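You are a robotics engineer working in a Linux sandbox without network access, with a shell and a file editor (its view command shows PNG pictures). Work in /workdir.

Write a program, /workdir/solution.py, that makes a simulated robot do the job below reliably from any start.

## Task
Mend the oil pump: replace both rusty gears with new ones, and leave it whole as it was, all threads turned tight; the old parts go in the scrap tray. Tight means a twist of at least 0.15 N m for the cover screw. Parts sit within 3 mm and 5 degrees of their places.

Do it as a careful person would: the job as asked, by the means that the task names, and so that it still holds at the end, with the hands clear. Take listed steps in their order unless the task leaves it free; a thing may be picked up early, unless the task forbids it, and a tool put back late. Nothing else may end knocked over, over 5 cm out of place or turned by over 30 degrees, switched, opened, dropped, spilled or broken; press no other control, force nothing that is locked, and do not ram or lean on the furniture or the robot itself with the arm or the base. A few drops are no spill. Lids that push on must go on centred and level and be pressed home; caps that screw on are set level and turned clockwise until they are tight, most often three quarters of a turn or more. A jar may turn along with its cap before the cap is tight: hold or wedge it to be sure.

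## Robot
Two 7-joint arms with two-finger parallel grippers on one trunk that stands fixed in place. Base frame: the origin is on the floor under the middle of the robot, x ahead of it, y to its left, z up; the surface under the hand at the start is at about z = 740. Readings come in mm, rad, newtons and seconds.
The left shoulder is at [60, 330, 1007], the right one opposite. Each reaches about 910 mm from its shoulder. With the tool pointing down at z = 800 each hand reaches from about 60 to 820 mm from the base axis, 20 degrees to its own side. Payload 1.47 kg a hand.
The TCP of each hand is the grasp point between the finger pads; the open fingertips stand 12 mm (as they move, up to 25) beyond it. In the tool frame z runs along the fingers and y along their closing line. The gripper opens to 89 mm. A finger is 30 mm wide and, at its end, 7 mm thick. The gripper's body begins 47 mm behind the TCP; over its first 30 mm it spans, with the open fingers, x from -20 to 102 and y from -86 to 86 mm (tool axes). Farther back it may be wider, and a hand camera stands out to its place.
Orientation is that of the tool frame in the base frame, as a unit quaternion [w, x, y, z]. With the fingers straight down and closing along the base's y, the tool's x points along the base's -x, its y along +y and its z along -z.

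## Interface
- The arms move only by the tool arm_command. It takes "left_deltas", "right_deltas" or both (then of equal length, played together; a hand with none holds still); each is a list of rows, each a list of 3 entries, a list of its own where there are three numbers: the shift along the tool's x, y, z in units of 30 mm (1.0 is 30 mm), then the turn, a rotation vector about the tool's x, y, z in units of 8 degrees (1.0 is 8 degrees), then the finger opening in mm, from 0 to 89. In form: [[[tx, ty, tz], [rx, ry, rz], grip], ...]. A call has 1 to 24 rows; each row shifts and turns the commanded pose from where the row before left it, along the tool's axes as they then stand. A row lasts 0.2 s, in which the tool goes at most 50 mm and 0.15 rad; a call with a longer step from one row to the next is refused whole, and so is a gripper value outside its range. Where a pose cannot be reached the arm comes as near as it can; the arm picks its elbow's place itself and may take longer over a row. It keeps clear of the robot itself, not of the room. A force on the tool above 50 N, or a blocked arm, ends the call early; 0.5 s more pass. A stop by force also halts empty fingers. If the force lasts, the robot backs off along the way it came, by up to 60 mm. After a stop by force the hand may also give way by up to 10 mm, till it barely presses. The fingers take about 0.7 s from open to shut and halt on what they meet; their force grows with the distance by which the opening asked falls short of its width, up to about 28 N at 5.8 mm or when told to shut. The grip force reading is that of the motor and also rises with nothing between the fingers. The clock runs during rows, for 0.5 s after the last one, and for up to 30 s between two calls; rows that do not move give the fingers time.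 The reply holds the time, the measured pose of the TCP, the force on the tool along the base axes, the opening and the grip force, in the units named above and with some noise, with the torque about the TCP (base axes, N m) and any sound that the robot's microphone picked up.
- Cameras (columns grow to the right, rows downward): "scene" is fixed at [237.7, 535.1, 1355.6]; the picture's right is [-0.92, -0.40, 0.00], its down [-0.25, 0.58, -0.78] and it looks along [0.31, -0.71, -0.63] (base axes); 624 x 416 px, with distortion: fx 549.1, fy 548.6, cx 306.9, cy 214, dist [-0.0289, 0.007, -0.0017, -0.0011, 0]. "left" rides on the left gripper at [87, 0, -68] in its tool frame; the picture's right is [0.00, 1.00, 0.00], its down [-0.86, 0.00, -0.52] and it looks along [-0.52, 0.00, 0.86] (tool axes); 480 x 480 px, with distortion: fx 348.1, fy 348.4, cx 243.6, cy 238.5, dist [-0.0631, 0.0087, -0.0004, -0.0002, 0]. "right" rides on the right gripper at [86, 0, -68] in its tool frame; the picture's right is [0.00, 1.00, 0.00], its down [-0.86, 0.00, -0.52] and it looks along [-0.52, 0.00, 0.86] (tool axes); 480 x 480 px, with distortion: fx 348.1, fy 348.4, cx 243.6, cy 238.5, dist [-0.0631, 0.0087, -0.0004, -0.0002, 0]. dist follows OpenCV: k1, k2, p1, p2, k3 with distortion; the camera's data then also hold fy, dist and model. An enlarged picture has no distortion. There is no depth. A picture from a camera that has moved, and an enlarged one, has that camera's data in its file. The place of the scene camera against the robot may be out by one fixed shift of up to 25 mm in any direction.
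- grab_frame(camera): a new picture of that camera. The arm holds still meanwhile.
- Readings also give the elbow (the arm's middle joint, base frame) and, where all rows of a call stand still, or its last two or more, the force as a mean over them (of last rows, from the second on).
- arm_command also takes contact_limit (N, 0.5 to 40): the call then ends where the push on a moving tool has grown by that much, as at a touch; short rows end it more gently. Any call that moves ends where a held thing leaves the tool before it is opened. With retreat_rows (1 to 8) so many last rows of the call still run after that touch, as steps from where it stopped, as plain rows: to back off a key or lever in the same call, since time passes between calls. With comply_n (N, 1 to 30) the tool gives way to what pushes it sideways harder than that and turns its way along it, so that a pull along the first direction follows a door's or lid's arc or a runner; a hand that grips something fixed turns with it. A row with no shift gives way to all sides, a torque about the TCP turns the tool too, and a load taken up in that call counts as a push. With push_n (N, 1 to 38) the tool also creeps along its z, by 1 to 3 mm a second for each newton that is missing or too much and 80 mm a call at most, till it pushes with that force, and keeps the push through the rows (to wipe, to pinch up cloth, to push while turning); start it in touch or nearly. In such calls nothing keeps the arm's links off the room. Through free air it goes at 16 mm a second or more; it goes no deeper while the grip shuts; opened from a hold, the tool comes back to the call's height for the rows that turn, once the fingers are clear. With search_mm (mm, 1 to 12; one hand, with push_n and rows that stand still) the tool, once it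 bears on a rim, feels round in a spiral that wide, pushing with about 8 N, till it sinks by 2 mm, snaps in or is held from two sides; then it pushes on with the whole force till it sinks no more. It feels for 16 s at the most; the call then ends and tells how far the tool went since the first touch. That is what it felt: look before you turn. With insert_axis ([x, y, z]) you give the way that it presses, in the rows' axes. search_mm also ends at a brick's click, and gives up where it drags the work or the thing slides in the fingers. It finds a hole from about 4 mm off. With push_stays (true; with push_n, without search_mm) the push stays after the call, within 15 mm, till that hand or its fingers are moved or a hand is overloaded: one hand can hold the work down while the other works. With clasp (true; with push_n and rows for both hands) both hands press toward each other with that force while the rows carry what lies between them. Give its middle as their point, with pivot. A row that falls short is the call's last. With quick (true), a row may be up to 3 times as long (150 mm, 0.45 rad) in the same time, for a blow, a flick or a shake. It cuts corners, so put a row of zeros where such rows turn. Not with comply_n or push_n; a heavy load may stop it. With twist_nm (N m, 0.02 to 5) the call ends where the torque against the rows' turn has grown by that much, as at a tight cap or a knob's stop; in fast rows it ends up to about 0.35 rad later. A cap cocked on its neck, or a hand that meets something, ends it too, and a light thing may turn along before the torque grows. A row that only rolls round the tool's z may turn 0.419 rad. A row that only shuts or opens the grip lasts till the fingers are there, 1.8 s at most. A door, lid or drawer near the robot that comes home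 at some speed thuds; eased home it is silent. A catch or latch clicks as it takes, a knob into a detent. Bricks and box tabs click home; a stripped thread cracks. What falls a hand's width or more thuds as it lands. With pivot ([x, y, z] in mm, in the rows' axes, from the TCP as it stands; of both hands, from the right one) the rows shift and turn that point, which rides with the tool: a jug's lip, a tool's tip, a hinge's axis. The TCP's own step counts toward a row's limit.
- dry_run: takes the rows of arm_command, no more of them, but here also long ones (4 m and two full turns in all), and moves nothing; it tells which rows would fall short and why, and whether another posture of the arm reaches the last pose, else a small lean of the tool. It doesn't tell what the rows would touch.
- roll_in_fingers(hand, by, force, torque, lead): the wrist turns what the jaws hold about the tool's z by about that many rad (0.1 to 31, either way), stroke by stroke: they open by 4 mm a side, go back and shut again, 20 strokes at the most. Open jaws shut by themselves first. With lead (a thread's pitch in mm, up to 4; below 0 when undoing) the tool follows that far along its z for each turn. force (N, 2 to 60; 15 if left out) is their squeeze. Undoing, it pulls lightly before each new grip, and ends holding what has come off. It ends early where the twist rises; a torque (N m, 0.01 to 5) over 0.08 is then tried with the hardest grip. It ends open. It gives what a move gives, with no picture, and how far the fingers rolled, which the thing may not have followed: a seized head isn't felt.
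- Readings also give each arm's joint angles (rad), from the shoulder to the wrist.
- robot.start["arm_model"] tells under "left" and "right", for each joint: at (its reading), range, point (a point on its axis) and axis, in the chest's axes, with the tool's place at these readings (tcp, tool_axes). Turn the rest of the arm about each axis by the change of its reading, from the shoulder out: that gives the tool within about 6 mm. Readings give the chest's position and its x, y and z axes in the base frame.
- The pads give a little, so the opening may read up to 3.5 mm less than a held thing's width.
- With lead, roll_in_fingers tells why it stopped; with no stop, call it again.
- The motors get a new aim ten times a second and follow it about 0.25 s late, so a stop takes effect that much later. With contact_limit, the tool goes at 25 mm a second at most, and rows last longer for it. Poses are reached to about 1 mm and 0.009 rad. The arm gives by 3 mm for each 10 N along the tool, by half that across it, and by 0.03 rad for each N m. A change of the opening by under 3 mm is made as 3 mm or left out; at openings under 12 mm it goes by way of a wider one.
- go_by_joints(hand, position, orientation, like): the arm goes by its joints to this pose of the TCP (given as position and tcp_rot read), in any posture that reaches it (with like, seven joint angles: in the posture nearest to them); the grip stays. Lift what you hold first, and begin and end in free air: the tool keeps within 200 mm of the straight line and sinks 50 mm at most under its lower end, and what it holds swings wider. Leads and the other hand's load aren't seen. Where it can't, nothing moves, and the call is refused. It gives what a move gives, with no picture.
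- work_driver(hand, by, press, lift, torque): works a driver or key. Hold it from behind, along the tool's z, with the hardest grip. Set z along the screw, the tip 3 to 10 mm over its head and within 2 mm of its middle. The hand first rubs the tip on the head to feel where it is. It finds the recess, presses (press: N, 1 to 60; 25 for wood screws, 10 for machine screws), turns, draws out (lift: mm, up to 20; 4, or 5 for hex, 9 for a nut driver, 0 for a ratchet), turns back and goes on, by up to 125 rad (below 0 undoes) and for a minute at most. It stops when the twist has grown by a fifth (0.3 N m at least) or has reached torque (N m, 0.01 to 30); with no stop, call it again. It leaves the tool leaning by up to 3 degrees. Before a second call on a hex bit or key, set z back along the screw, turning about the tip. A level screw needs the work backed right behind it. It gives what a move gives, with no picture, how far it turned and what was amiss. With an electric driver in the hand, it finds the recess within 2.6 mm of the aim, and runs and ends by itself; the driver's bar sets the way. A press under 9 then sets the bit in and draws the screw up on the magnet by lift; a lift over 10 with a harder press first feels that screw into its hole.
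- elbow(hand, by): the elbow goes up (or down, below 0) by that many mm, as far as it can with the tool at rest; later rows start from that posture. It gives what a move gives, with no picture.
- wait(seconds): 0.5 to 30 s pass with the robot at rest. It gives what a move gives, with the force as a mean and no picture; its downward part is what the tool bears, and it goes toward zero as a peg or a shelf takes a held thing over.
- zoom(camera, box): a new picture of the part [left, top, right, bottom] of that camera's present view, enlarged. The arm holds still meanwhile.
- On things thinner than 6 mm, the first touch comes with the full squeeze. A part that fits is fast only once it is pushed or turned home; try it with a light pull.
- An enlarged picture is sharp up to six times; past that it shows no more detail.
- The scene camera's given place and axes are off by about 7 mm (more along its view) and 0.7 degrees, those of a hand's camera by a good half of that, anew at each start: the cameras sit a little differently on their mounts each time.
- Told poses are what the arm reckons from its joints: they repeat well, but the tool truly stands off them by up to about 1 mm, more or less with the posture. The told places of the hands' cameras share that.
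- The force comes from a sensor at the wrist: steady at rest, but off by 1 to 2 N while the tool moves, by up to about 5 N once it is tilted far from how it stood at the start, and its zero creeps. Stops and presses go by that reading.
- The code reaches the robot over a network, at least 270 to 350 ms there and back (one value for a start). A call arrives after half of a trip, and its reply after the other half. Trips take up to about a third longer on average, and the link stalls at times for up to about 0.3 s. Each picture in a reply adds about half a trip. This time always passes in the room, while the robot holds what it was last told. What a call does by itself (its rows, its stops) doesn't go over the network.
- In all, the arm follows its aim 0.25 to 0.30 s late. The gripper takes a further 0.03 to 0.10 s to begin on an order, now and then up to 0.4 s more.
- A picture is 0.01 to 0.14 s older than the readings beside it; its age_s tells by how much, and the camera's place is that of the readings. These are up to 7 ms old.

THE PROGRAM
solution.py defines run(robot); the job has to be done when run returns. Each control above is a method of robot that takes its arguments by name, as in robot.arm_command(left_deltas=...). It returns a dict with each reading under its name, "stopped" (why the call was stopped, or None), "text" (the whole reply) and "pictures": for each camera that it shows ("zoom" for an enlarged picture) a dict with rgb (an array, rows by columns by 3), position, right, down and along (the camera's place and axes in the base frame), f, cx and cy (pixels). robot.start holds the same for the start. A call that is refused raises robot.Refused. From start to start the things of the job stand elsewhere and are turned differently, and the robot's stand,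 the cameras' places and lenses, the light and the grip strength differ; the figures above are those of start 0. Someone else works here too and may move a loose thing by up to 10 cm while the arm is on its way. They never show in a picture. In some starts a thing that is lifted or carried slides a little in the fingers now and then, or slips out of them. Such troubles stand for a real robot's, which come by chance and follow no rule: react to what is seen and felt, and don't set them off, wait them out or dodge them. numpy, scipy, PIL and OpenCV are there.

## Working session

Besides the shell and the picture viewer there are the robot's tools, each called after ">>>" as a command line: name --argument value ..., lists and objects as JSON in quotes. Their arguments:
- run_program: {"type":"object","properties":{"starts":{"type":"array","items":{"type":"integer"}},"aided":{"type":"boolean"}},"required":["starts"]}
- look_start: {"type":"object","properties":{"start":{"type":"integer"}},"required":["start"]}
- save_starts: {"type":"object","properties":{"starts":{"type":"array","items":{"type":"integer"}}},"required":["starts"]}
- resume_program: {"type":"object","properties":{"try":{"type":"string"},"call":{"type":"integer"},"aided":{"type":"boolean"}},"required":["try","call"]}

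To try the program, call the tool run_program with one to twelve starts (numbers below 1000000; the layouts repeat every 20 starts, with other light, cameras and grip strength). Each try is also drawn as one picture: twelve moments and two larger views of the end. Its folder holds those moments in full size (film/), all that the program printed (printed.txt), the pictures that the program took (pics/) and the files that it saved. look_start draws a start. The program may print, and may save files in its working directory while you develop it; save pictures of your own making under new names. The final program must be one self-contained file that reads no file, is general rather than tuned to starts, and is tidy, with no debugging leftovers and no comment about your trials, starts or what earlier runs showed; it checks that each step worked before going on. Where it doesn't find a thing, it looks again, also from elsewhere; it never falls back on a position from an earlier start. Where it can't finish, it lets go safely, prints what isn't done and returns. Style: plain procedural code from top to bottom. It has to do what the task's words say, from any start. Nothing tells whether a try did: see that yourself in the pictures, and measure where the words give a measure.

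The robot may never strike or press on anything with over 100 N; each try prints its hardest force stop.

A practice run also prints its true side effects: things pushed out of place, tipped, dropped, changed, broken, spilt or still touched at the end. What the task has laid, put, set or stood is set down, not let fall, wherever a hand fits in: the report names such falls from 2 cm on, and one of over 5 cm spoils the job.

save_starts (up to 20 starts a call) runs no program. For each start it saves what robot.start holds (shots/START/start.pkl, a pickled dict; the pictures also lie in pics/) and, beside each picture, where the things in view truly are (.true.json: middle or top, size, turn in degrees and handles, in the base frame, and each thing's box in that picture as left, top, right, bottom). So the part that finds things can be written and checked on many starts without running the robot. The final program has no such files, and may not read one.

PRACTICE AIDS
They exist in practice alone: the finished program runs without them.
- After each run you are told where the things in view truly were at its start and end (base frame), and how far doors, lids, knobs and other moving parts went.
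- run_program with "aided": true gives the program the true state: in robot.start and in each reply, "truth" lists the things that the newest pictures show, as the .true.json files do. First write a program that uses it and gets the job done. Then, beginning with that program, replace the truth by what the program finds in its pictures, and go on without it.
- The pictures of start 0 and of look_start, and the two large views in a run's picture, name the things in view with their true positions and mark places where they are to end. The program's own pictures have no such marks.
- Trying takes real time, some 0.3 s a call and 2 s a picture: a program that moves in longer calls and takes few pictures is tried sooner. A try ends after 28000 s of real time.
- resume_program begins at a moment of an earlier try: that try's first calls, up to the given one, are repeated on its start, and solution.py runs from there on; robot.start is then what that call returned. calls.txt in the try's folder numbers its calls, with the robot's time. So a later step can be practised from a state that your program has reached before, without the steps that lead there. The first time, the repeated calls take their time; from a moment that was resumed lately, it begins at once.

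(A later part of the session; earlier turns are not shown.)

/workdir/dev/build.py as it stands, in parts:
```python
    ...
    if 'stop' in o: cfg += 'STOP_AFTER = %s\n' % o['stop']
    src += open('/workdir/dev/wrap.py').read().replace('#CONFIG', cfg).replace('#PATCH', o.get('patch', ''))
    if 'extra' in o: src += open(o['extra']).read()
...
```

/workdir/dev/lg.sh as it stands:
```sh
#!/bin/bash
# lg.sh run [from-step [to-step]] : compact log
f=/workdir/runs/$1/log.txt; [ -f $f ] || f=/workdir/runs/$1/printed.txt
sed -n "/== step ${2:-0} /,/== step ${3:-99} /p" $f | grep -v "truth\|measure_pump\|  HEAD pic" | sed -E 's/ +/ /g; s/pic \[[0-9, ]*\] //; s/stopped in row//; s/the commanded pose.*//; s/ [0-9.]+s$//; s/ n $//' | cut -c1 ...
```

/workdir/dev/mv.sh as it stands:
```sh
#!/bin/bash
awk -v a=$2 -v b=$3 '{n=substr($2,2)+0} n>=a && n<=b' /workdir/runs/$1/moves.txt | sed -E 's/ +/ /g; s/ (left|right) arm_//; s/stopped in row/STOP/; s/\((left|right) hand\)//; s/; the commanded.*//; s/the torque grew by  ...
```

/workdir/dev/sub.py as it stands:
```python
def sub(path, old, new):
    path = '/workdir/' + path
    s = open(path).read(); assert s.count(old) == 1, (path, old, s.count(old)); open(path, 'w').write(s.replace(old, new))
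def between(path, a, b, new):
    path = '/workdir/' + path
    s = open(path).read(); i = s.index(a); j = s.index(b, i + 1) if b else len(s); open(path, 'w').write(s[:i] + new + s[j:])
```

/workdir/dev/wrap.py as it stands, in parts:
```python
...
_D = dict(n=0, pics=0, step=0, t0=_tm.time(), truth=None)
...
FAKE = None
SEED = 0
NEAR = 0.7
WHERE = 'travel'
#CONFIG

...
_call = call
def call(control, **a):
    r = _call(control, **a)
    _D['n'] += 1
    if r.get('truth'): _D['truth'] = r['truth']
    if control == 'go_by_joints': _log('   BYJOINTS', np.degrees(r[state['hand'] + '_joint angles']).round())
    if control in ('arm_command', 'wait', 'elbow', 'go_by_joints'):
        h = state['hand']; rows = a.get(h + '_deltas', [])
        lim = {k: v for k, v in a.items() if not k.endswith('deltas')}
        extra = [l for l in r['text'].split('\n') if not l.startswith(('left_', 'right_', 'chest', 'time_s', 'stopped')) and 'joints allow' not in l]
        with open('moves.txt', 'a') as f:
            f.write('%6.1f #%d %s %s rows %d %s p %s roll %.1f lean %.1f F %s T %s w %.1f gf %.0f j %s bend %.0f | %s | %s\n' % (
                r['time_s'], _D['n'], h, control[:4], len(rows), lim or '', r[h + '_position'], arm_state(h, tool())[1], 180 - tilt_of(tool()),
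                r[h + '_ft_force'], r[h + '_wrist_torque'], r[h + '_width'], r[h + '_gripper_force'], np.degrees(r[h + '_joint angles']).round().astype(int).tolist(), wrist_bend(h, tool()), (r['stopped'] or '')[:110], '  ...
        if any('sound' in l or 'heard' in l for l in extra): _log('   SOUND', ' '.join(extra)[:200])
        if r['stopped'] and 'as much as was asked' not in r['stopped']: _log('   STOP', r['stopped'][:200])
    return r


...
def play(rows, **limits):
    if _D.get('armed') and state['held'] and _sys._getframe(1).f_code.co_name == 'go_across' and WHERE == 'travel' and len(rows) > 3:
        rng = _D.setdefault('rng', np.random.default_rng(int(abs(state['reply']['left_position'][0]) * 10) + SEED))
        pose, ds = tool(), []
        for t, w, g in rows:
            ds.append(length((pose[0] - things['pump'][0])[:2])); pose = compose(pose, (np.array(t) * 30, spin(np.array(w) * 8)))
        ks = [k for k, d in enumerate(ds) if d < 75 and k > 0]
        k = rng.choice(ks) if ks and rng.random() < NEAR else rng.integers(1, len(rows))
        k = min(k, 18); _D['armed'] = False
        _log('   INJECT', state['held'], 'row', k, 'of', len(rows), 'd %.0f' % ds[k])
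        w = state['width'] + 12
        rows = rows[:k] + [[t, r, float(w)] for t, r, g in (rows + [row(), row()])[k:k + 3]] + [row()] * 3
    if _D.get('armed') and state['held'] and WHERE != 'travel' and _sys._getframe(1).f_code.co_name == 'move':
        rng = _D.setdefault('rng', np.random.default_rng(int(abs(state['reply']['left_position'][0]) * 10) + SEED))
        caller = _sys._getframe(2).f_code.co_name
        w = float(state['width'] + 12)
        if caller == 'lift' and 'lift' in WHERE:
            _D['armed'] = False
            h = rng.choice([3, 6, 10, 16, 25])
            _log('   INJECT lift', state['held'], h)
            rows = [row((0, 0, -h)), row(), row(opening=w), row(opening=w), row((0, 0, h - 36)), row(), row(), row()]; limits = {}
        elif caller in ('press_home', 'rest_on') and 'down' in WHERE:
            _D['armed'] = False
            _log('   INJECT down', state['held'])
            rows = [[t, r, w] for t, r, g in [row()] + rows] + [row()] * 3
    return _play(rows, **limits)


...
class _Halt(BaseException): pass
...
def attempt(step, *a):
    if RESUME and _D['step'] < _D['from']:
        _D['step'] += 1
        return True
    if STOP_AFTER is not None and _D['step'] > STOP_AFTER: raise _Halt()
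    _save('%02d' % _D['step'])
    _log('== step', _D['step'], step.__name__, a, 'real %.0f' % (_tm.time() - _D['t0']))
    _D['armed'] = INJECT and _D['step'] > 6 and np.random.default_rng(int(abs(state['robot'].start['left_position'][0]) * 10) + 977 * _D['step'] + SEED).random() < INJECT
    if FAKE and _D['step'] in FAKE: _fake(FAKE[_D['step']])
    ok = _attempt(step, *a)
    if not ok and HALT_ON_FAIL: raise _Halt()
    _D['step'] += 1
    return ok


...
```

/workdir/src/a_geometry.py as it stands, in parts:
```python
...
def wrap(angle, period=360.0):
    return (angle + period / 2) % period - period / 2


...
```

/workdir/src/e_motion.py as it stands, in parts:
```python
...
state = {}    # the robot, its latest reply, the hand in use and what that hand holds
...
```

```bash
cd /workdir && for f in runs/0[34]*/log.txt; do if ! grep -q INJECT $f; then grep -B3 "has left the fingers" $f | grep -h "take \|left the\|Setback" | sed -E 's/ +/ /g' | cut -c1-90 | tr '\n' '|' | sed "s#^#$(dirname $f | cut -d/ -f2) #"; [ -n "$(grep 'has left the fingers' $f)" ] && echo; fi; done | cut -c1-330; ls -d runs/0[34]* | wc -l
```

```text
039_start102  521.7 #226 STOP stopped in row 1 (right hand): the held thing left the tool; the commande|Setback: the plate has left the fingers.| 808.6 #368 STOP stopped in row 1 (right hand): the held thing left the tool; the commande|Setback: the cover has left the fingers.|
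039_start107  681.1 #304 take plate by right opening 70 w 54.1 lean 0 hold [-0.2 0. 22.8]| 683.2 #305 STOP stopped in row 4 (right hand): the held thing left the tool; the commande|Setback: the plate has left the fingers.|
040_start114  422.2 #172 STOP stopped in row 1 (left hand): the held thing left the tool; the commanded|Setback: the plate has left the fingers.|
040_start117  528.8 #243 take plate by right opening 70 w 54.1 lean 0 hold [-0.5 0. 22.9]| 531.0 #244 STOP stopped in row 5 (right hand): the held thing left the tool; the commande|Setback: the plate has left the fingers.|
040_start118  697.8 #328 take new gear 2 by right opening 28 w 12.0 lean 0 hold [ 0.5 -0. 35.5]| 699.6 #329 STOP stopped in row 4 (right hand): the held thing left the tool; the commande|Setback: the new gear 2 has left the fingers.|
044_start128  552.5 #250 take plate by right opening 70 w 54.0 lean 0 hold [-0.1 0. 23.6]| 555.9 #251 STOP stopped in row 13 (right hand): the held thing left the tool; the command|Setback: the plate has left the fingers.|
044_start130  443.5 #188 STOP stopped in row 1 (left hand): the held thing left the tool; the commanded|Setback: the old gear 1 has left the fingers.|
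044_start132  717.7 #370 take new gear 2 by left opening 28 w 12.1 lean 0 hold [-0.4 0. 36.5]| 719.2 #371 STOP stopped in row 4 (left hand): the held thing left the tool; the commanded|Setback: the new gear 2 has left the fingers.|
047_start130  580.8 #259 STOP stopped in row 1 (right hand): the held thing left the tool; the commande|Setback: the new gear 1 has left the fingers.|
047_start140  847.2 #414 STOP stopped in row 1 (right hand): the held thing left the tool; the commande|Setback: the plate has left the fingers.|
91
```

```bash
cd /workdir && for a in "044_start130 187 188" "047_start130 258 259" "047_start140 413 414" "039_start102 225 226" "039_start102 367 368" "040_start114 171 172"; do W=110 dev/mv.sh $a; done; W=200 dev/lg.sh 039_start102 20 22 | head -30
```

```text
 441.6 #187 rows 1 p [599.5,-104.8,823.9] roll 128.7 lean 0.1 F [0.1,0.3,0.0] T [-0.01,0.02,-0.01] w 12.1 gf 2
 443.5 #188 rows 1 {'cl': 10} p [599.6,-105.2,853.0] roll 128.7 lean 0.1 F [-0.1,-0.2,0.0] T [0.01,0.0,-0.02] 
 578.5 #258 rows 1 p [698.9,-387.4,773.8] roll 339.7 lean 8.1 F [0.1,0.0,-0.2] T [-0.02,0.0,-0.01] w 35.1 gf 2
 580.8 #259 rows 1 {'cl': 10} p [699.2,-387.5,810.4] roll 339.9 lean 8.2 F [0.1,0.0,0.0] T [0.0,-0.01,-0.01] w
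 845.3 #413 rows 1 p [351.2,168.1,762.7] roll 60.1 lean 0.3 F [-0.5,-0.2,-0.5] T [0.09,-0.07,-0.01] w 53.9 gf 
 847.2 #414 rows 1 {'cl': 10} p [350.8,168.6,789.7] roll 60.1 lean 0.3 F [-0.3,-0.7,-0.3] T [0.1,-0.05,0.0] w 
 519.9 #225 rows 1 p [650.0,-20.2,819.7] roll 242.1 lean 0.2 F [-0.3,-0.2,1.2] T [-0.21,0.08,-0.05] w 54.1 gf 
 521.7 #226 rows 1 {'cl': 10} p [649.9,-20.2,840.4] roll 242.2 lean 0.3 F [0.3,-0.1,0.3] T [0.02,0.03,-0.01] w
 805.8 #367 rows 1 p [642.8,-216.8,766.2] roll 228.7 lean 0.3 F [0.6,0.0,0.0] T [0.07,0.1,-0.02] w 54.1 gf 21 
 808.6 #368 rows 1 {'cl': 10} p [642.7,-216.8,802.1] roll 228.7 lean 0.3 F [0.3,0.1,-0.1] T [0.01,0.06,0.0] w 
 420.0 #171 rows 1 p [499.8,79.6,820.2] roll 120.1 lean 0.1 F [0.4,0.1,0.8] T [0.12,0.05,-0.02] w 53.9 gf 28 j
 422.2 #172 rows 1 {'cl': 10} p [499.9,79.7,855.8] roll 120.0 lean 0.2 F [-0.3,0.0,0.1] T [0.0,-0.05,-0.01] w 
 767.8 #346 == step 20 fit_lid ('cover',) real 1534
 767.8 #346 FAKE ['cover'] 61
 796.9 #362 match_resting cover COVER share 0.72 [642.3, -216.9, 739.3] yaw -120.0 tilt 0.0 n
 796.9 #362 note_place cover [642.3, -216.9, 740.0] yaw -120.0 tilt 0.0 fitted False
 796.9 #362 drag_clear cover
 800.8 #365 measure_loose cover COVER share 0.75 [642.5, -216.7, 739.8] yaw -120.2 tilt 0.0 n
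 808.6 #368 STOP  1 (right hand): the held thing left the tool; 
Setback: the cover has left the fingers.
 809.4 #369 STOP  1 (right hand): the held thing left the tool; 
 821.3 #376 measure_loose key block KEY_BLOCK share 0.81 [532.2, -267.4, 739.6] yaw -119.1 tilt 0.0 n
 821.3 #376 measure_loose key KEY share 0.80 [532.5, -267.5, 745.6] yaw -118.1 tilt 0.0 n
 831.0 #382 match_resting cover COVER share 0.76 [645.1, -218.3, 739.1] yaw -121.6 tilt 0.0 n
 831.0 #382 note_place cover [645.1, -218.3, 740.0] yaw -121.6 tilt 0.0 fitted False
 835.2 #385 measure_loose cover COVER share 0.74 [645.5, -218.3, 739.8] yaw -121.8 tilt 0.0 n
 842.5 #388 take cover by right opening 70 w 54.1 lean 0 hold [ 0.3 0. 26.1]
 847.1 #391 measure_hold COVER share 0.73 [649.9, -20.3, 831.9] yaw -89.6 tilt 0.6 n [-0.35, 0.11, 0.87, 0.04, -0.49, -0.15]
 852.9 #393 press_home cover calls 2 off [ 0.2 0.3 -0.7] tip [ 0.2 0.2 -0.7] lean 0.7 F [ 0.4 0. -1.7]
 857.1 #397 put_in cover COVER share 0.76 [649.8, -19.9, 801.6] yaw -90.2 tilt 0.4 n
 857.1 #397 == step 21 take_key () real 1683
 862.3 #400 measure_loose key KEY share 0.75 [532.7, -267.2, 745.8] yaw -118.2 tilt 0.0 n
 869.6 #403 take key by right opening 40 w 15.6 lean 0 hold [-0.6 -0. 69.7]
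 869.6 #403 == step 22 tighten_screw (-1,) real 1701
```

```bash
cd /workdir && cat > /tmp/e2.py <<'EOF'
import sys; sys.path.insert(0,'/workdir/dev')
from sub import *
sub('dev/wrap.py', "rng.choice([3, 6, 10, 16, 25])", "rng.choice([10, 18, 26, 34])")
sub('dev/wrap.py', "'lift' in WHERE", "_D['armed'] == 'lift'")
sub('dev/wrap.py', "'down' in WHERE", "_D['armed'] == 'down'")
sub('dev/wrap.py', "    if FAKE and", """    if WHERE == 'plan':
        import re as _re
        key = int(abs(state['robot'].start['left_position'][0]) * 10 + abs(state['robot'].start['right_position'][1]) * 70) + SEED
        rng = np.random.default_rng(key)
        lifts = list(rng.choice([9, 13, 21, 22], 2, replace=False)) + list(rng.choice([14, 16, 17, 18, 19, 20], 1))
        down = rng.choice([10, 12, 13, 14, 16, 18, 19, 20, 21, 23, 25])
        _D['armed'] = 'down' if _D['step'] == down else 'lift' if _D['step'] in lifts else False
    if FAKE and""")
sub('dev/wrap.py', "    r = _call(control, **a)\n", "    if _tm.time() - _D['t0'] > LIMIT: raise _Halt()\n    r = _call(control, **a)\n")
sub('dev/wrap.py', "NEAR = 0.7\n", "NEAR = 0.7\nLIMIT = 3900\n")
EOF
python3 /tmp/e2.py && python3 dev/build.py dev halt=1 where=plan
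```

```text
2025 lines
```

>>> run_program --starts '[141,142,143,144,145,146,147,148,149,150,151,153]' --aided true

```text
start 141: the program ran to its end; ended at 914 s after 414 calls; force stops 0; side effects: op key is still touched; picture: runs/048_start141/film.png
truly, at the start (base frame, mm): new gear middle [516.0, 70.0, 764.0], turned -173.0 degrees; new gear middle [698.0, -70.0, 764.0], turned 180.0 degrees; wear plate middle [600.0, 80.0, 799.0], turned -90.0 degrees; pump cover middle [600.0, 80.0, 817.0], turned -90.0 degrees; cover screw middle [600.0, 124.0, 806.0], turned -90.0 degrees; cover screw middle [600.0, 36.0, 806.0], turned -90.0 degrees; scrap tray top [589.0, 287.0, 744.0], turned -75.0 degrees; hex key middle [452.0, -98.0, 788.0], turned -96.0 degrees; key block middle [452.0, -98.0, 760.0], turned -96.0 degrees; gear block middle [590.0, -95.0, 755.0], turned -90.0 degrees; scrap tray middle [589.0, 287.0, 755.0], turned -75.0 degrees
truly, at the end (base frame, mm): new gear middle [600.0, 95.0, 788.0], turned -126.0 degrees; new gear middle [600.0, 65.0, 788.0], turned -148.0 degrees; wear plate middle [600.0, 80.0, 799.0], turned -91.0 degrees; pump cover middle [600.0, 79.0, 817.0], turned -90.0 degrees; cover screw middle [491.0, 247.0, 745.0], turned -76.0 degrees; cover screw middle [420.0, 245.0, 745.0], turned 72.0 degrees; rusty gear middle [600.0, 316.0, 768.0], turned -60.0 degrees; rusty gear middle [578.0, 259.0, 768.0], turned -73.0 degrees; scrap tray top [589.0, 287.0, 744.0], turned -75.0 degrees; hex key middle [599.0, 124.0, 898.0], turned 99.0 degrees; scrap tray middle [589.0, 287.0, 755.0], turned -75.0 degrees; gear block middle [590.0, -95.0, 755.0], turned -90.0 degrees; leaflet middle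 [873.0, 197.0, 873.0], turned -93.0 degrees; key block middle [454.0, -97.0, 760.0], turned -96.0 degrees; copper bearing shell middle [578.0, 490.0, 760.0], turned 180.0 degrees; silver bearing shell middle [622.0, 490.0, 760.0], turned 180.0 degrees
Setback: the plate has left the fingers.
Setback: the plate has left the fingers.
Setback: the cover has left the fingers.
Setback: the head of the screw is not to be seen.
Setback: the head of the screw is not to be seen.
Setback: the head of the screw is not to be seen.
Setback: the head of the screw is not to be seen.
Setback: the head of the screw is not to be seen.
Setback: the head of the screw is not to be seen.
Setback: the head of the screw is not to be seen.
Setback: the head of the screw is not to be seen.
Setback: the head of the screw is not to be seen.
HALT

start 142: the program ran to its end; ended at 1285 s after 534 calls; force stops 0; side effects: none; picture: runs/048_start142/film.png
truly, at the start (base frame, mm): new gear middle [746.0, -279.0, 764.0], turned 138.0 degrees; new gear middle [562.0, -150.0, 757.0], turned 10.0 degrees; wear plate middle [650.0, -20.0, 799.0], turned -90.0 degrees; pump cover middle [650.0, -20.0, 817.0], turned -90.0 degrees; cover screw middle [650.0, 24.0, 806.0], turned -90.0 degrees; cover screw middle [650.0, -64.0, 806.0], turned -90.0 degrees; scrap tray top [587.0, 148.0, 744.0], turned -46.0 degrees; hex key middle [533.0, -267.0, 788.0], turned -119.0 degrees; scrap tray middle [587.0, 148.0, 755.0], turned -46.0 degrees; key block middle [533.0, -267.0, 760.0], turned -119.0 degrees; gear block middle [536.0, -65.0, 755.0], turned -82.0 degrees; rod flange nut middle [540.0, 410.0, 746.0], turned -73.0 degrees; copper bearing shell middle [628.0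, 390.0, 760.0], turned 180.0 degrees; silver bearing shell middle [672.0, 390.0, 760.0], turned 180.0 degrees
truly, at the end (base frame, mm): wear plate middle [650.0, -20.0, 799.0], turned -89.0 degrees; pump cover middle [650.0, -20.0, 817.0], turned -90.0 degrees; cover screw middle [650.0, 24.0, 806.0], turned -102.0 degrees; cover screw middle [650.0, -64.0, 806.0], turned 14.0 degrees; rusty gear middle [593.0, 118.0, 768.0], turned -91.0 degrees; rusty gear middle [584.0, 176.0, 768.0], turned -50.0 degrees; scrap tray top [587.0, 148.0, 744.0], turned -46.0 degrees; hex key middle [534.0, -265.0, 788.0], turned -119.0 degrees; rod flange nut middle [540.0, 410.0, 746.0], turned -73.0 degrees; key block middle [534.0, -266.0, 760.0], turned -119.0 degrees; rod flange nut middle [540.0, 470.0, 746.0], turned -90.0 degrees
Setback: the key does not go in.
Setback: the cover has left the fingers.
Setback: could not take the cover: it did not come up.
Setback: the old gear 2 has left the fingers.
Setback: the new gear 2 has left the fingers.
The pump is mended.

start 143: the program ran to its end; ended at 1211 s after 489 calls; force stops 0; side effects: none; picture: runs/048_start143/film.png
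truly, at the start (base frame, mm): new gear middle [651.0, -213.0, 764.0], turned 143.0 degrees; new gear middle [506.0, -11.0, 764.0], turned 34.0 degrees; wear plate middle [600.0, 30.0, 799.0], turned -90.0 degrees; pump cover middle [600.0, 30.0, 817.0], turned -90.0 degrees; cover screw middle [600.0, 74.0, 806.0], turned -90.0 degrees; cover screw middle [600.0, -14.0, 806.0], turned -90.0 degrees; scrap tray top [527.0, 223.0, 744.0], turned -75.0 degrees; hex key middle [439.0, -176.0, 788.0], turned -86.0 degrees; key block middle [439.0, -176.0, 760.0], turned -86.0 degrees; scrap tray middle [527.0, 223.0, 755.0], turned -75.0 degrees
truly, at the end (base frame, mm): new gear middle [600.0, 45.0, 788.0], turned 159.0 degrees; new gear middle [600.0, 15.0, 788.0], turned 75.0 degrees; wear plate middle [601.0, 30.0, 799.0], turned -90.0 degrees; pump cover middle [600.0, 29.0, 817.0], turned -90.0 degrees; cover screw middle [600.0, 74.0, 806.0], turned -17.0 degrees; cover screw middle [600.0, -14.0, 806.0], turned 13.0 degrees; rusty gear middle [551.0, 205.0, 768.0], turned -90.0 degrees; rusty gear middle [503.0, 242.0, 768.0], turned -42.0 degrees; scrap tray top [527.0, 223.0, 744.0], turned -75.0 degrees; hex key middle [440.0, -178.0, 788.0], turned -85.0 degrees; key block middle [440.0, -178.0, 760.0], turned -85.0 degrees; copper bearing shell middle [578.0, 440.0, 760.0], turned 180.0 degrees; scrap tray middle [527.0, 223.0, 755.0], turned -75.0 degrees
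Setback: the cover has left the fingers.
Setback: the plate has left the fingers.
Setback: the plate has left the fingers.
Setback: the old gear 1 did not come to rest at the height of its place.
The pump is mended.

start 144: the program ran to its end; ended at 1293 s after 537 calls; force stops 0; side effects: none; picture: runs/048_start144/film.png
truly, at the start (base frame, mm): new gear middle [453.0, 45.0, 764.0], turned -66.0 degrees; new gear middle [526.0, -76.0, 757.0], turned -91.0 degrees; wear plate middle [550.0, 80.0, 799.0], turned -90.0 degrees; pump cover middle [550.0, 80.0, 817.0], turned -90.0 degrees; cover screw middle [550.0, 124.0, 806.0], turned -90.0 degrees; cover screw middle [550.0, 36.0, 806.0], turned -90.0 degrees; scrap tray top [467.0, 259.0, 744.0], turned -119.0 degrees; hex key middle [409.0, -63.0, 788.0], turned -102.0 degrees; key block middle [409.0, -63.0, 760.0], turned -102.0 degrees; scrap tray middle [467.0, 259.0, 755.0], turned -119.0 degrees; gear block middle [609.0, -91.0, 755.0], turned -89.0 degrees; rod flange nut middle [440.0, 510.0, 746.0], turned -73.0 degrees; copper bearing shell middle [528.0, 490.0, 760.0], turned 180.0 degrees; silver bearing shell middle [572.0, 490.0, 760.0], turned 180.0 degrees; rod flange nut middle [440.0, 570.0, 746.0], turned -90.0 degrees
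truly, at the end (base frame, mm): wear plate middle [550.0, 80.0, 799.0], turned -90.0 degrees; pump cover middle [550.0, 79.0, 817.0], turned -90.0 degrees; cover screw middle [550.0, 124.0, 806.0], turned 129.0 degrees; cover screw middle [550.0, 36.0, 806.0], turned -168.0 degrees; rusty gear middle [463.0, 289.0, 768.0], turned -59.0 degrees; rusty gear middle [471.0, 228.0, 768.0], turned -72.0 degrees; scrap tray top [467.0, 259.0, 744.0], turned -119.0 degrees; rod flange nut middle [440.0, 510.0, 746.0], turned -73.0 degrees; scrap tray middle [467.0, 259.0, 755.0], turned -119.0 degrees; rod flange nut middle [440.0, 570.0, 746.0], turned -90.0 degrees; copper bearing shell middle [528.0, 490.0, 760.0], turned 180.0 degrees; silver bearing shell middle [572.0, 490.0, 760.0], turned 180.0 degrees; shell board middle [550.0, 525.0, 751.0], turned -180.0 degrees; hex key middle [409.0, -62.0, 788.0], turned -102.0 degrees
Setback: the cover has left the fingers.
Setback: could not take the cover: it did not come up.
Setback: the old gear 1 has left the fingers.
Setback: the key has left the fingers.
The pump is mended.

start 145: the program ran to its end; ended at 1532 s after 702 calls; force stops 0; side effects: none; picture: runs/048_start145/film.png
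truly, at the start (base frame, mm): new gear middle [649.0, -112.0, 758.0], turned 168.0 degrees; new gear middle [542.0, -20.0, 758.0], turned 27.0 degrees; wear plate middle [650.0, -20.0, 799.0], turned -90.0 degrees; pump cover middle [650.0, -20.0, 817.0], turned -90.0 degrees; cover screw middle [650.0, 24.0, 806.0], turned -90.0 degrees; cover screw middle [650.0, -64.0, 806.0], turned -90.0 degrees; scrap tray top [584.0, 143.0, 744.0], turned -125.0 degrees; hex key middle [565.0, -202.0, 788.0], turned -103.0 degrees; scrap tray middle [584.0, 143.0, 755.0], turned -125.0 degrees; key block middle [565.0, -202.0, 760.0], turned -103.0 degrees
truly, at the end (base frame, mm): new gear middle [650.0, -5.0, 788.0], turned -161.0 degrees; new gear middle [650.0, -35.0, 788.0], turned 1.0 degrees; wear plate middle [650.0, -20.0, 799.0], turned -90.0 degrees; pump cover middle [650.0, -20.0, 817.0], turned -89.0 degrees; cover screw middle [650.0, 24.0, 806.0], turned 38.0 degrees; cover screw middle [650.0, -64.0, 806.0], turned 63.0 degrees; rusty gear middle [585.0, 111.0, 768.0], turned -90.0 degrees; rusty gear middle [584.0, 174.0, 768.0], turned -45.0 degrees; scrap tray top [584.0, 143.0, 744.0], turned -125.0 degrees; rod flange nut middle [540.0, 410.0, 746.0], turned -73.0 degrees; rod flange nut middle [540.0, 470.0, 746.0], turned -90.0 degrees; hex key middle [565.0, -202.0, 788.0], turned -103.0 degrees
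Setback: the new gear 2 did not come to rest at the height of its place.
Setback: the old gear 2 has left the fingers.
Setback: the new gear 2 has left the fingers.
Setback: the cover has left the fingers.
Setback: the key does not go in.
Setback: the key does not go in.
Setback: the key does not go in.
Setback: the key has left the fingers.
The pump is mended.

start 146: the program ran to its end; ended at 1419 s after 628 calls; force stops 0; side effects: none; picture: runs/048_start146/film.png
truly, at the start (base frame, mm): new gear middle [732.0, -345.0, 764.0], turned -171.0 degrees; new gear middle [532.0, -41.0, 758.0], turned 31.0 degrees; wear plate middle [650.0, -70.0, 799.0], turned -90.0 degrees; pump cover middle [650.0, -70.0, 817.0], turned -90.0 degrees; cover screw middle [650.0, -26.0, 806.0], turned -90.0 degrees; cover screw middle [650.0, -114.0, 806.0], turned -90.0 degrees; scrap tray top [665.0, 124.0, 744.0], turned -88.0 degrees; hex key middle [541.0, -185.0, 788.0], turned -90.0 degrees; key block middle [541.0, -185.0, 760.0], turned -90.0 degrees; gear block middle [640.0, -245.0, 755.0], turned -90.0 degrees; rod flange nut middle [540.0, 360.0, 746.0], turned -73.0 degrees
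truly, at the end (base frame, mm): wear plate middle [650.0, -70.0, 799.0], turned -90.0 degrees; pump cover middle [650.0, -69.0, 817.0], turned -90.0 degrees; cover screw middle [650.0, -26.0, 806.0], turned -97.0 degrees; cover screw middle [650.0, -114.0, 806.0], turned -61.0 degrees; rusty gear middle [648.0, 100.0, 768.0], turned -91.0 degrees; rusty gear middle [683.0, 150.0, 768.0], turned -104.0 degrees; scrap tray top [665.0, 124.0, 744.0], turned -88.0 degrees; hex key middle [541.0, -180.0, 788.0], turned -89.0 degrees
Setback: the cover has left the fingers.
Setback: could not take the cover: it did not come up.
Setback: the plate has left the fingers.
Setback: the new gear 2 has left the fingers.
Setback: the cover has left the fingers.
The pump is mended.

start 147: the program ran to its end; ended at 1250 s after 515 calls; force stops 0; side effects: none; picture: runs/048_start147/film.png
truly, at the start (base frame, mm): new gear middle [634.0, -312.0, 757.0], turned 85.0 degrees; new gear middle [683.0, -144.0, 764.0], turned -164.0 degrees; wear plate middle [600.0, -20.0, 799.0], turned -90.0 degrees; pump cover middle [600.0, -20.0, 817.0], turned -90.0 degrees; cover screw middle [600.0, 24.0, 806.0], turned -90.0 degrees; cover screw middle [600.0, -64.0, 806.0], turned -90.0 degrees; scrap tray top [500.0, 162.0, 744.0], turned -55.0 degrees; hex key middle [437.0, -229.0, 788.0], turned -86.0 degrees; key block middle [437.0, -229.0, 760.0], turned -86.0 degrees; gear block middle [576.0, -225.0, 755.0], turned -115.0 degrees; scrap tray middle [500.0, 162.0, 755.0], turned -55.0 degrees
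truly, at the end (base frame, mm): new gear middle [600.0, -5.0, 788.0], turned 126.0 degrees; wear plate middle [600.0, -20.0, 799.0], turned -90.0 degrees; pump cover middle [600.0, -20.0, 817.0], turned -90.0 degrees; cover screw middle [600.0, 24.0, 806.0], turned 9.0 degrees; cover screw middle [600.0, -64.0, 806.0], turned 132.0 degrees; rusty gear middle [471.0, 172.0, 768.0], turned -60.0 degrees; rusty gear middle [533.0, 150.0, 768.0], turned -38.0 degrees; scrap tray top [500.0, 162.0, 744.0], turned -55.0 degrees; hex key middle [465.0, -192.0, 788.0], turned -86.0 degrees; rod flange nut middle [490.0, 410.0, 746.0], turned -73.0 degrees; key block middle [465.0, -192.0, 760.0], turned -86.0 degrees; copper bearing shell middle [578.0, 390.0, 760.0], turned 180.0 degrees
Setback: the key block is no longer where it was.
Setback: the old gear 2 has left the fingers.
Setback: the new gear 1 has left the fingers.
Setback: the plate is no longer where it was.
Setback: the cover has left the fingers.
The pump is mended.

start 148: the program ran to its end; ended at 1159 s after 503 calls; force stops 0; side effects: none; picture: runs/048_start148/film.png
truly, at the start (base frame, mm): new gear middle [688.0, -145.0, 764.0], turned -126.0 degrees; new gear middle [539.0, -268.0, 764.0], turned 143.0 degrees; wear plate middle [600.0, -20.0, 799.0], turned -90.0 degrees; pump cover middle [600.0, -20.0, 817.0], turned -90.0 degrees; cover screw middle [600.0, 24.0, 806.0], turned -90.0 degrees; cover screw middle [600.0, -64.0, 806.0], turned -90.0 degrees; scrap tray top [558.0, 162.0, 744.0], turned -79.0 degrees; hex key middle [438.0, -142.0, 788.0], turned -65.0 degrees; key block middle [438.0, -142.0, 760.0], turned -65.0 degrees; scrap tray middle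 [558.0, 162.0, 755.0], turned -79.0 degrees; gear block middle [611.0, -249.0, 755.0], turned -94.0 degrees; copper bearing shell middle [578.0, 390.0, 760.0], turned 180.0 degrees; rod flange nut middle [490.0, 410.0, 746.0], turned -73.0 degrees; silver bearing shell middle [622.0, 390.0, 760.0], turned 180.0 degrees; shell board middle [600.0, 425.0, 751.0], turned -180.0 degrees
truly, at the end (base frame, mm): wear plate middle [600.0, -20.0, 799.0], turned -90.0 degrees; pump cover middle [600.0, -20.0, 817.0], turned -91.0 degrees; cover screw middle [600.0, 24.0, 806.0], turned -1.0 degrees; cover screw middle [600.0, -64.0, 806.0], turned 67.0 degrees; rusty gear middle [545.0, 135.0, 768.0], turned -92.0 degrees; rusty gear middle [571.0, 189.0, 768.0], turned -72.0 degrees; scrap tray top [558.0, 162.0, 744.0], turned -79.0 degrees; rod flange nut middle [490.0, 410.0, 746.0], turned -73.0 degrees; rod flange nut middle [490.0, 470.0, 746.0], turned -90.0 degrees; hex key middle [441.0, -139.0, 788.0], turned -65.0 degrees; copper bearing shell middle [578.0, 390.0, 760.0], turned 180.0 degrees; key block middle [441.0, -139.0, 760.0], turned -65.0 degrees
Setback: the old gear 1 has left the fingers.
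Setback: the cover has left the fingers.
Setback: the key has left the fingers.
Setback: could not take the key: the fingers shut to 12 mm.
The pump is mended.

start 149: the program ran to its end; ended at 1109 s after 475 calls; force stops 0; side effects: none; picture: runs/048_start149/film.png
truly, at the start (base frame, mm): new gear middle [697.0, 48.0, 764.0], turned 51.0 degrees; new gear middle [683.0, -62.0, 764.0], turned -125.0 degrees; wear plate middle [600.0, 30.0, 799.0], turned -90.0 degrees; pump cover middle [600.0, 30.0, 817.0], turned -90.0 degrees; cover screw middle [600.0, 74.0, 806.0], turned -90.0 degrees; cover screw middle [600.0, -14.0, 806.0], turned -90.0 degrees; scrap tray top [524.0, 257.0, 744.0], turned -100.0 degrees; hex key middle [418.0, -149.0, 788.0], turned -118.0 degrees; key block middle [418.0, -149.0, 760.0], turned -118.0 degrees; gear block middle [590.0, -145.0, 755.0], turned -90.0 degrees; scrap tray middle [524.0, 257.0, 755.0], turned -100.0 degrees; rod flange nut middle [490.0, 460.0, 746.0], turned -73.0 degrees; copper bearing shell middle [578.0, 440.0, 760.0], turned 180.0 degrees; silver bearing shell middle [622.0, 440.0, 760.0], turned 180.0 degrees
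truly, at the end (base frame, mm): wear plate middle [600.0, 29.0, 799.0], turned -90.0 degrees; pump cover middle [600.0, 29.0, 817.0], turned -90.0 degrees; cover screw middle [600.0, 74.0, 806.0], turned 68.0 degrees; cover screw middle [600.0, -14.0, 806.0], turned 71.0 degrees; rusty gear middle [511.0, 284.0, 768.0], turned -60.0 degrees; rusty gear middle [538.0, 229.0, 768.0], turned -43.0 degrees; scrap tray top [524.0, 257.0, 744.0], turned -100.0 degrees; rod flange nut middle [490.0, 460.0, 746.0], turned -73.0 degrees; hex key middle [432.0, -129.0, 788.0], turned -119.0 degrees; rod flange nut middle [490.0, 520.0, 746.0], turned -90.0 degrees; scrap tray middle [524.0, 257.0, 755.0], turned -100.0 degrees; copper bearing shell middle [578.0, 440.0, 760.0], turned 180.0 degrees; key block middle [432.0, -129.0, 760.0], turned -117.0 degrees
Setback: the key does not go in.
Setback: the plate has left the fingers.
Setback: the new gear 2 has left the fingers.
Setback: the cover has left the fingers.
The pump is mended.

start 150: the program ran to its end; ended at 1055 s after 430 calls; force stops 0; side effects: none; picture: runs/048_start150/film.png
truly, at the start (base frame, mm): new gear middle [629.0, -396.0, 764.0], turned -104.0 degrees; new gear middle [700.0, -294.0, 764.0], turned -23.0 degrees; wear plate middle [600.0, -120.0, 799.0], turned -90.0 degrees; pump cover middle [600.0, -120.0, 817.0], turned -90.0 degrees; cover screw middle [600.0, -76.0, 806.0], turned -90.0 degrees; cover screw middle [600.0, -164.0, 806.0], turned -90.0 degrees; scrap tray top [679.0, 31.0, 744.0], turned -84.0 degrees; hex key middle [443.0, -379.0, 788.0], turned -114.0 degrees; key block middle [443.0, -379.0, 760.0], turned -114.0 degrees; gear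 block middle [590.0, -295.0, 755.0], turned -90.0 degrees; scrap tray middle [679.0, 31.0, 755.0], turned -84.0 degrees; copper bearing shell middle [578.0, 290.0, 760.0], turned 180.0 degrees; silver bearing shell middle [622.0, 290.0, 760.0], turned 180.0 degrees; shell board middle [600.0, 325.0, 751.0], turned -180.0 degrees; short wrist pin middle [600.0, 365.0, 757.0], turned -90.0 degrees
truly, at the end (base frame, mm): wear plate middle [600.0, -120.0, 799.0], turned -91.0 degrees; pump cover middle [600.0, -119.0, 817.0], turned -90.0 degrees; cover screw middle [600.0, -76.0, 806.0], turned 11.0 degrees; cover screw middle [600.0, -164.0, 806.0], turned 137.0 degrees; rusty gear middle [660.0, 54.0, 768.0], turned -90.0 degrees; rusty gear middle [664.0, 3.0, 768.0], turned 25.0 degrees; scrap tray top [679.0, 31.0, 744.0], turned -84.0 degrees; hex key middle [443.0, -382.0, 788.0], turned -114.0 degrees; key block middle [443.0, -382.0, 760.0], turned -113.0 degrees; rod flange nut middle [490.0, 310.0, 746.0], turned -73.0 degrees
Setback: the key has left the fingers.
Setback: the old gear 2 has left the fingers.
The pump is mended.

start 151: the program ran to its end; ended at 1101 s after 475 calls; force stops 0; side effects: none; picture: runs/048_start151/film.png
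truly, at the start (base frame, mm): new gear middle [757.0, 0.0, 764.0], turned -151.0 degrees; new gear middle [538.0, -23.0, 758.0], turned 146.0 degrees; wear plate middle [650.0, 30.0, 799.0], turned -90.0 degrees; pump cover middle [650.0, 30.0, 817.0], turned -90.0 degrees; cover screw middle [650.0, 74.0, 806.0], turned -90.0 degrees; cover screw middle [650.0, -14.0, 806.0], turned -90.0 degrees; scrap tray top [724.0, 236.0, 744.0], turned -93.0 degrees; hex key middle [511.0, -151.0, 788.0], turned -118.0 degrees; key block middle [511.0, -151.0, 760.0], turned -118.0 degrees; gear block middle [640.0, -145.0, 755.0], turned -90.0 degrees
truly, at the end (base frame, mm): wear plate middle [650.0, 30.0, 799.0], turned -90.0 degrees; pump cover middle [650.0, 31.0, 817.0], turned -90.0 degrees; cover screw middle [650.0, 74.0, 806.0], turned 69.0 degrees; cover screw middle [650.0, -14.0, 806.0], turned -171.0 degrees; rusty gear middle [709.0, 261.0, 768.0], turned -60.0 degrees; rusty gear middle [741.0, 210.0, 768.0], turned -42.0 degrees; scrap tray top [724.0, 236.0, 744.0], turned -93.0 degrees; hex key middle [512.0, -153.0, 788.0], turned -118.0 degrees
Setback: the plate has left the fingers.
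Setback: the cover has left the fingers.
The pump is mended.

start 153: the program ran to its end; ended at 1379 s after 531 calls; force stops 0; side effects: none; picture: runs/048_start153/film.png
truly, at the start (base frame, mm): new gear middle [702.0, -276.0, 764.0], turned -156.0 degrees; new gear middle [482.0, -95.0, 758.0], turned 37.0 degrees; wear plate middle [600.0, -70.0, 799.0], turned -90.0 degrees; pump cover middle [600.0, -70.0, 817.0], turned -90.0 degrees; cover screw middle [600.0, -26.0, 806.0], turned -90.0 degrees; cover screw middle [600.0, -114.0, 806.0], turned -90.0 degrees; scrap tray top [533.0, 115.0, 744.0], turned -104.0 degrees; hex key middle [413.0, -312.0, 788.0], turned -89.0 degrees; key block middle [413.0, -312.0, 760.0], turned -89.0 degrees; gear block middle [590.0, -245.0, 755.0], turned -90.0 degrees; scrap tray middle [533.0, 115.0, 755.0], turned -104.0 degrees; rod flange nut middle [490.0, 360.0, 746.0], turned -73.0 degrees
truly, at the end (base frame, mm): wear plate middle [600.0, -70.0, 799.0], turned -90.0 degrees; pump cover middle [600.0, -70.0, 817.0], turned -91.0 degrees; cover screw middle [600.0, -26.0, 806.0], turned 71.0 degrees; cover screw middle [600.0, -114.0, 806.0], turned -167.0 degrees; rusty gear middle [533.0, 150.0, 765.0], turned -56.0 degrees; rusty gear middle [545.0, 87.0, 768.0], turned -76.0 degrees; scrap tray top [533.0, 115.0, 744.0], turned -104.0 degrees; hex key middle [414.0, -313.0, 788.0], turned -89.0 degrees; key block middle [414.0, -313.0, 760.0], turned -89.0 degrees; rod flange nut middle [490.0, 420.0, 746.0], turned -90.0 degrees; rod flange nut middle [490.0, 360.0, 746.0], turned -73.0 degrees; copper bearing shell middle [578.0, 340.0, 760.0], turned 180.0 degrees
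Setback: the cover has left the fingers.
Setback: the old gear 1 has left the fingers.
Setback: the old gear 1 is not to be seen.
Setback: the old gear 1 is not to be seen.
Setback: the old gear 2 has left the fingers.
The pump is mended.
```

```bash
cd /workdir; grep -h "INJECT" runs/048*/log.txt | sed -E 's/ +/ /g' | awk '{$1="";$2="";$3=""; print}' | sort | uniq -c | tr '\n' ';'; echo; W=200 dev/lg.sh 048_start141 13 14;  W=200 dev/lg.sh 048_start141 21 23
```

```text
      2    down cover;      4    down key;      1    down new gear 1;      1    down new gear 2;      2    down old gear 1;      2    down plate;      2    lift cover 10;      3    lift cover 18;      3    lift cover 26;      1    lift cover 34;      4    lift key 10;      5    lift key 18;      3    lift key 26;      2    lift key 34;      1    lift new gear 2 18;      1    lift new gear 2 34;      2    lift old gear 1 18;      1    lift old gear 2 18;      3    lift old gear 2 26;      1    lift old gear 2 34;      1    lift plate 10;      1    lift plate 34;
 466.8 #193 == step 13 take_cover_off () real 750
 479.1 #199 take cover by left opening 70 w 53.9 lean 0 hold [-0.1 -0. 26.2]
 485.5 #202 measure_hold COVER share 0.64 [453.6, 304.5, 769.6] yaw -30.2 tilt 0.9 n [-0.04, -0.07, 0.53, 0.13, -0.72, -0.06]
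 490.7 #205 rest_on at [452. 304. 767.] dz 2.7 lean 0
 490.7 #205 == step 14 lay_aside ('plate',) real 792
 698.5 #321 == step 21 fit_lid ('cover',) real 1238
 733.0 #324 measure_loose cover COVER share 0.67 [452.4, 303.9, 739.5] yaw -30.1 tilt 0.0 n
 740.4 #327 take cover by left opening 70 w 53.9 lean 0 hold [-0.2 -0. 26.2]
 743.4 #328 SOUND heard: thud
 743.4 #328 STOP  10 (left hand): the held thing left the tool; 
Setback: the cover has left the fingers.
 753.8 #334 measure_loose tray TRAY share 0.61 [588.7, 286.8, 739.8] yaw -74.6 tilt 0.0 n
 764.0 #340 match_resting cover COVER share 0.54 [531.8, 190.0, 745.6] yaw 120.1 tilt 0.0 n
 764.0 #340 match_tumbled cover COVER share 0.79 [531.6, 188.2, 747.5] yaw 118.1 tilt 7.6 n
 764.0 #340 note_place cover [531.6, 188.2, 747.5] yaw -61.9 tilt 7.6 fitted False
 797.9 #343 measure_loose cover COVER share 0.73 [531.9, 188.5, 747.0] yaw -61.8 tilt 7.6 n
 805.4 #346 take cover by left opening 64 w 53.9 lean 8 hold [-23.9 -0. 26.4]
 810.0 #349 measure_hold COVER share 0.71 [601.0, 81.3, 830.4] yaw -89.7 tilt 0.8 n [-0.73, -0.2, 0.88, -0.73, -0.34, 0.28]
 815.8 #351 press_home cover calls 2 off [ 0.6 0.1 -1.3] tip [ 0.4 0.3 -1.1] lean 0.6 F [ 0.2 0.6 -1.7]
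 820.2 #355 put_in cover COVER share 0.75 [599.9, 79.8, 801.8] yaw -89.7 tilt 0.8 n
 820.2 #355 == step 22 take_key () real 1524
 825.2 #358 measure_loose key KEY share 0.87 [453.1, -98.7, 745.7] yaw -95.9 tilt 0.0 n
 832.9 #362 INJECT lift key 26
 835.8 #363 take key by left opening 40 w 15.7 lean 0 hold [-0.3 -0. 69.3]
 835.8 #363 == step 23 tighten_screw (-1,) real 1541
```

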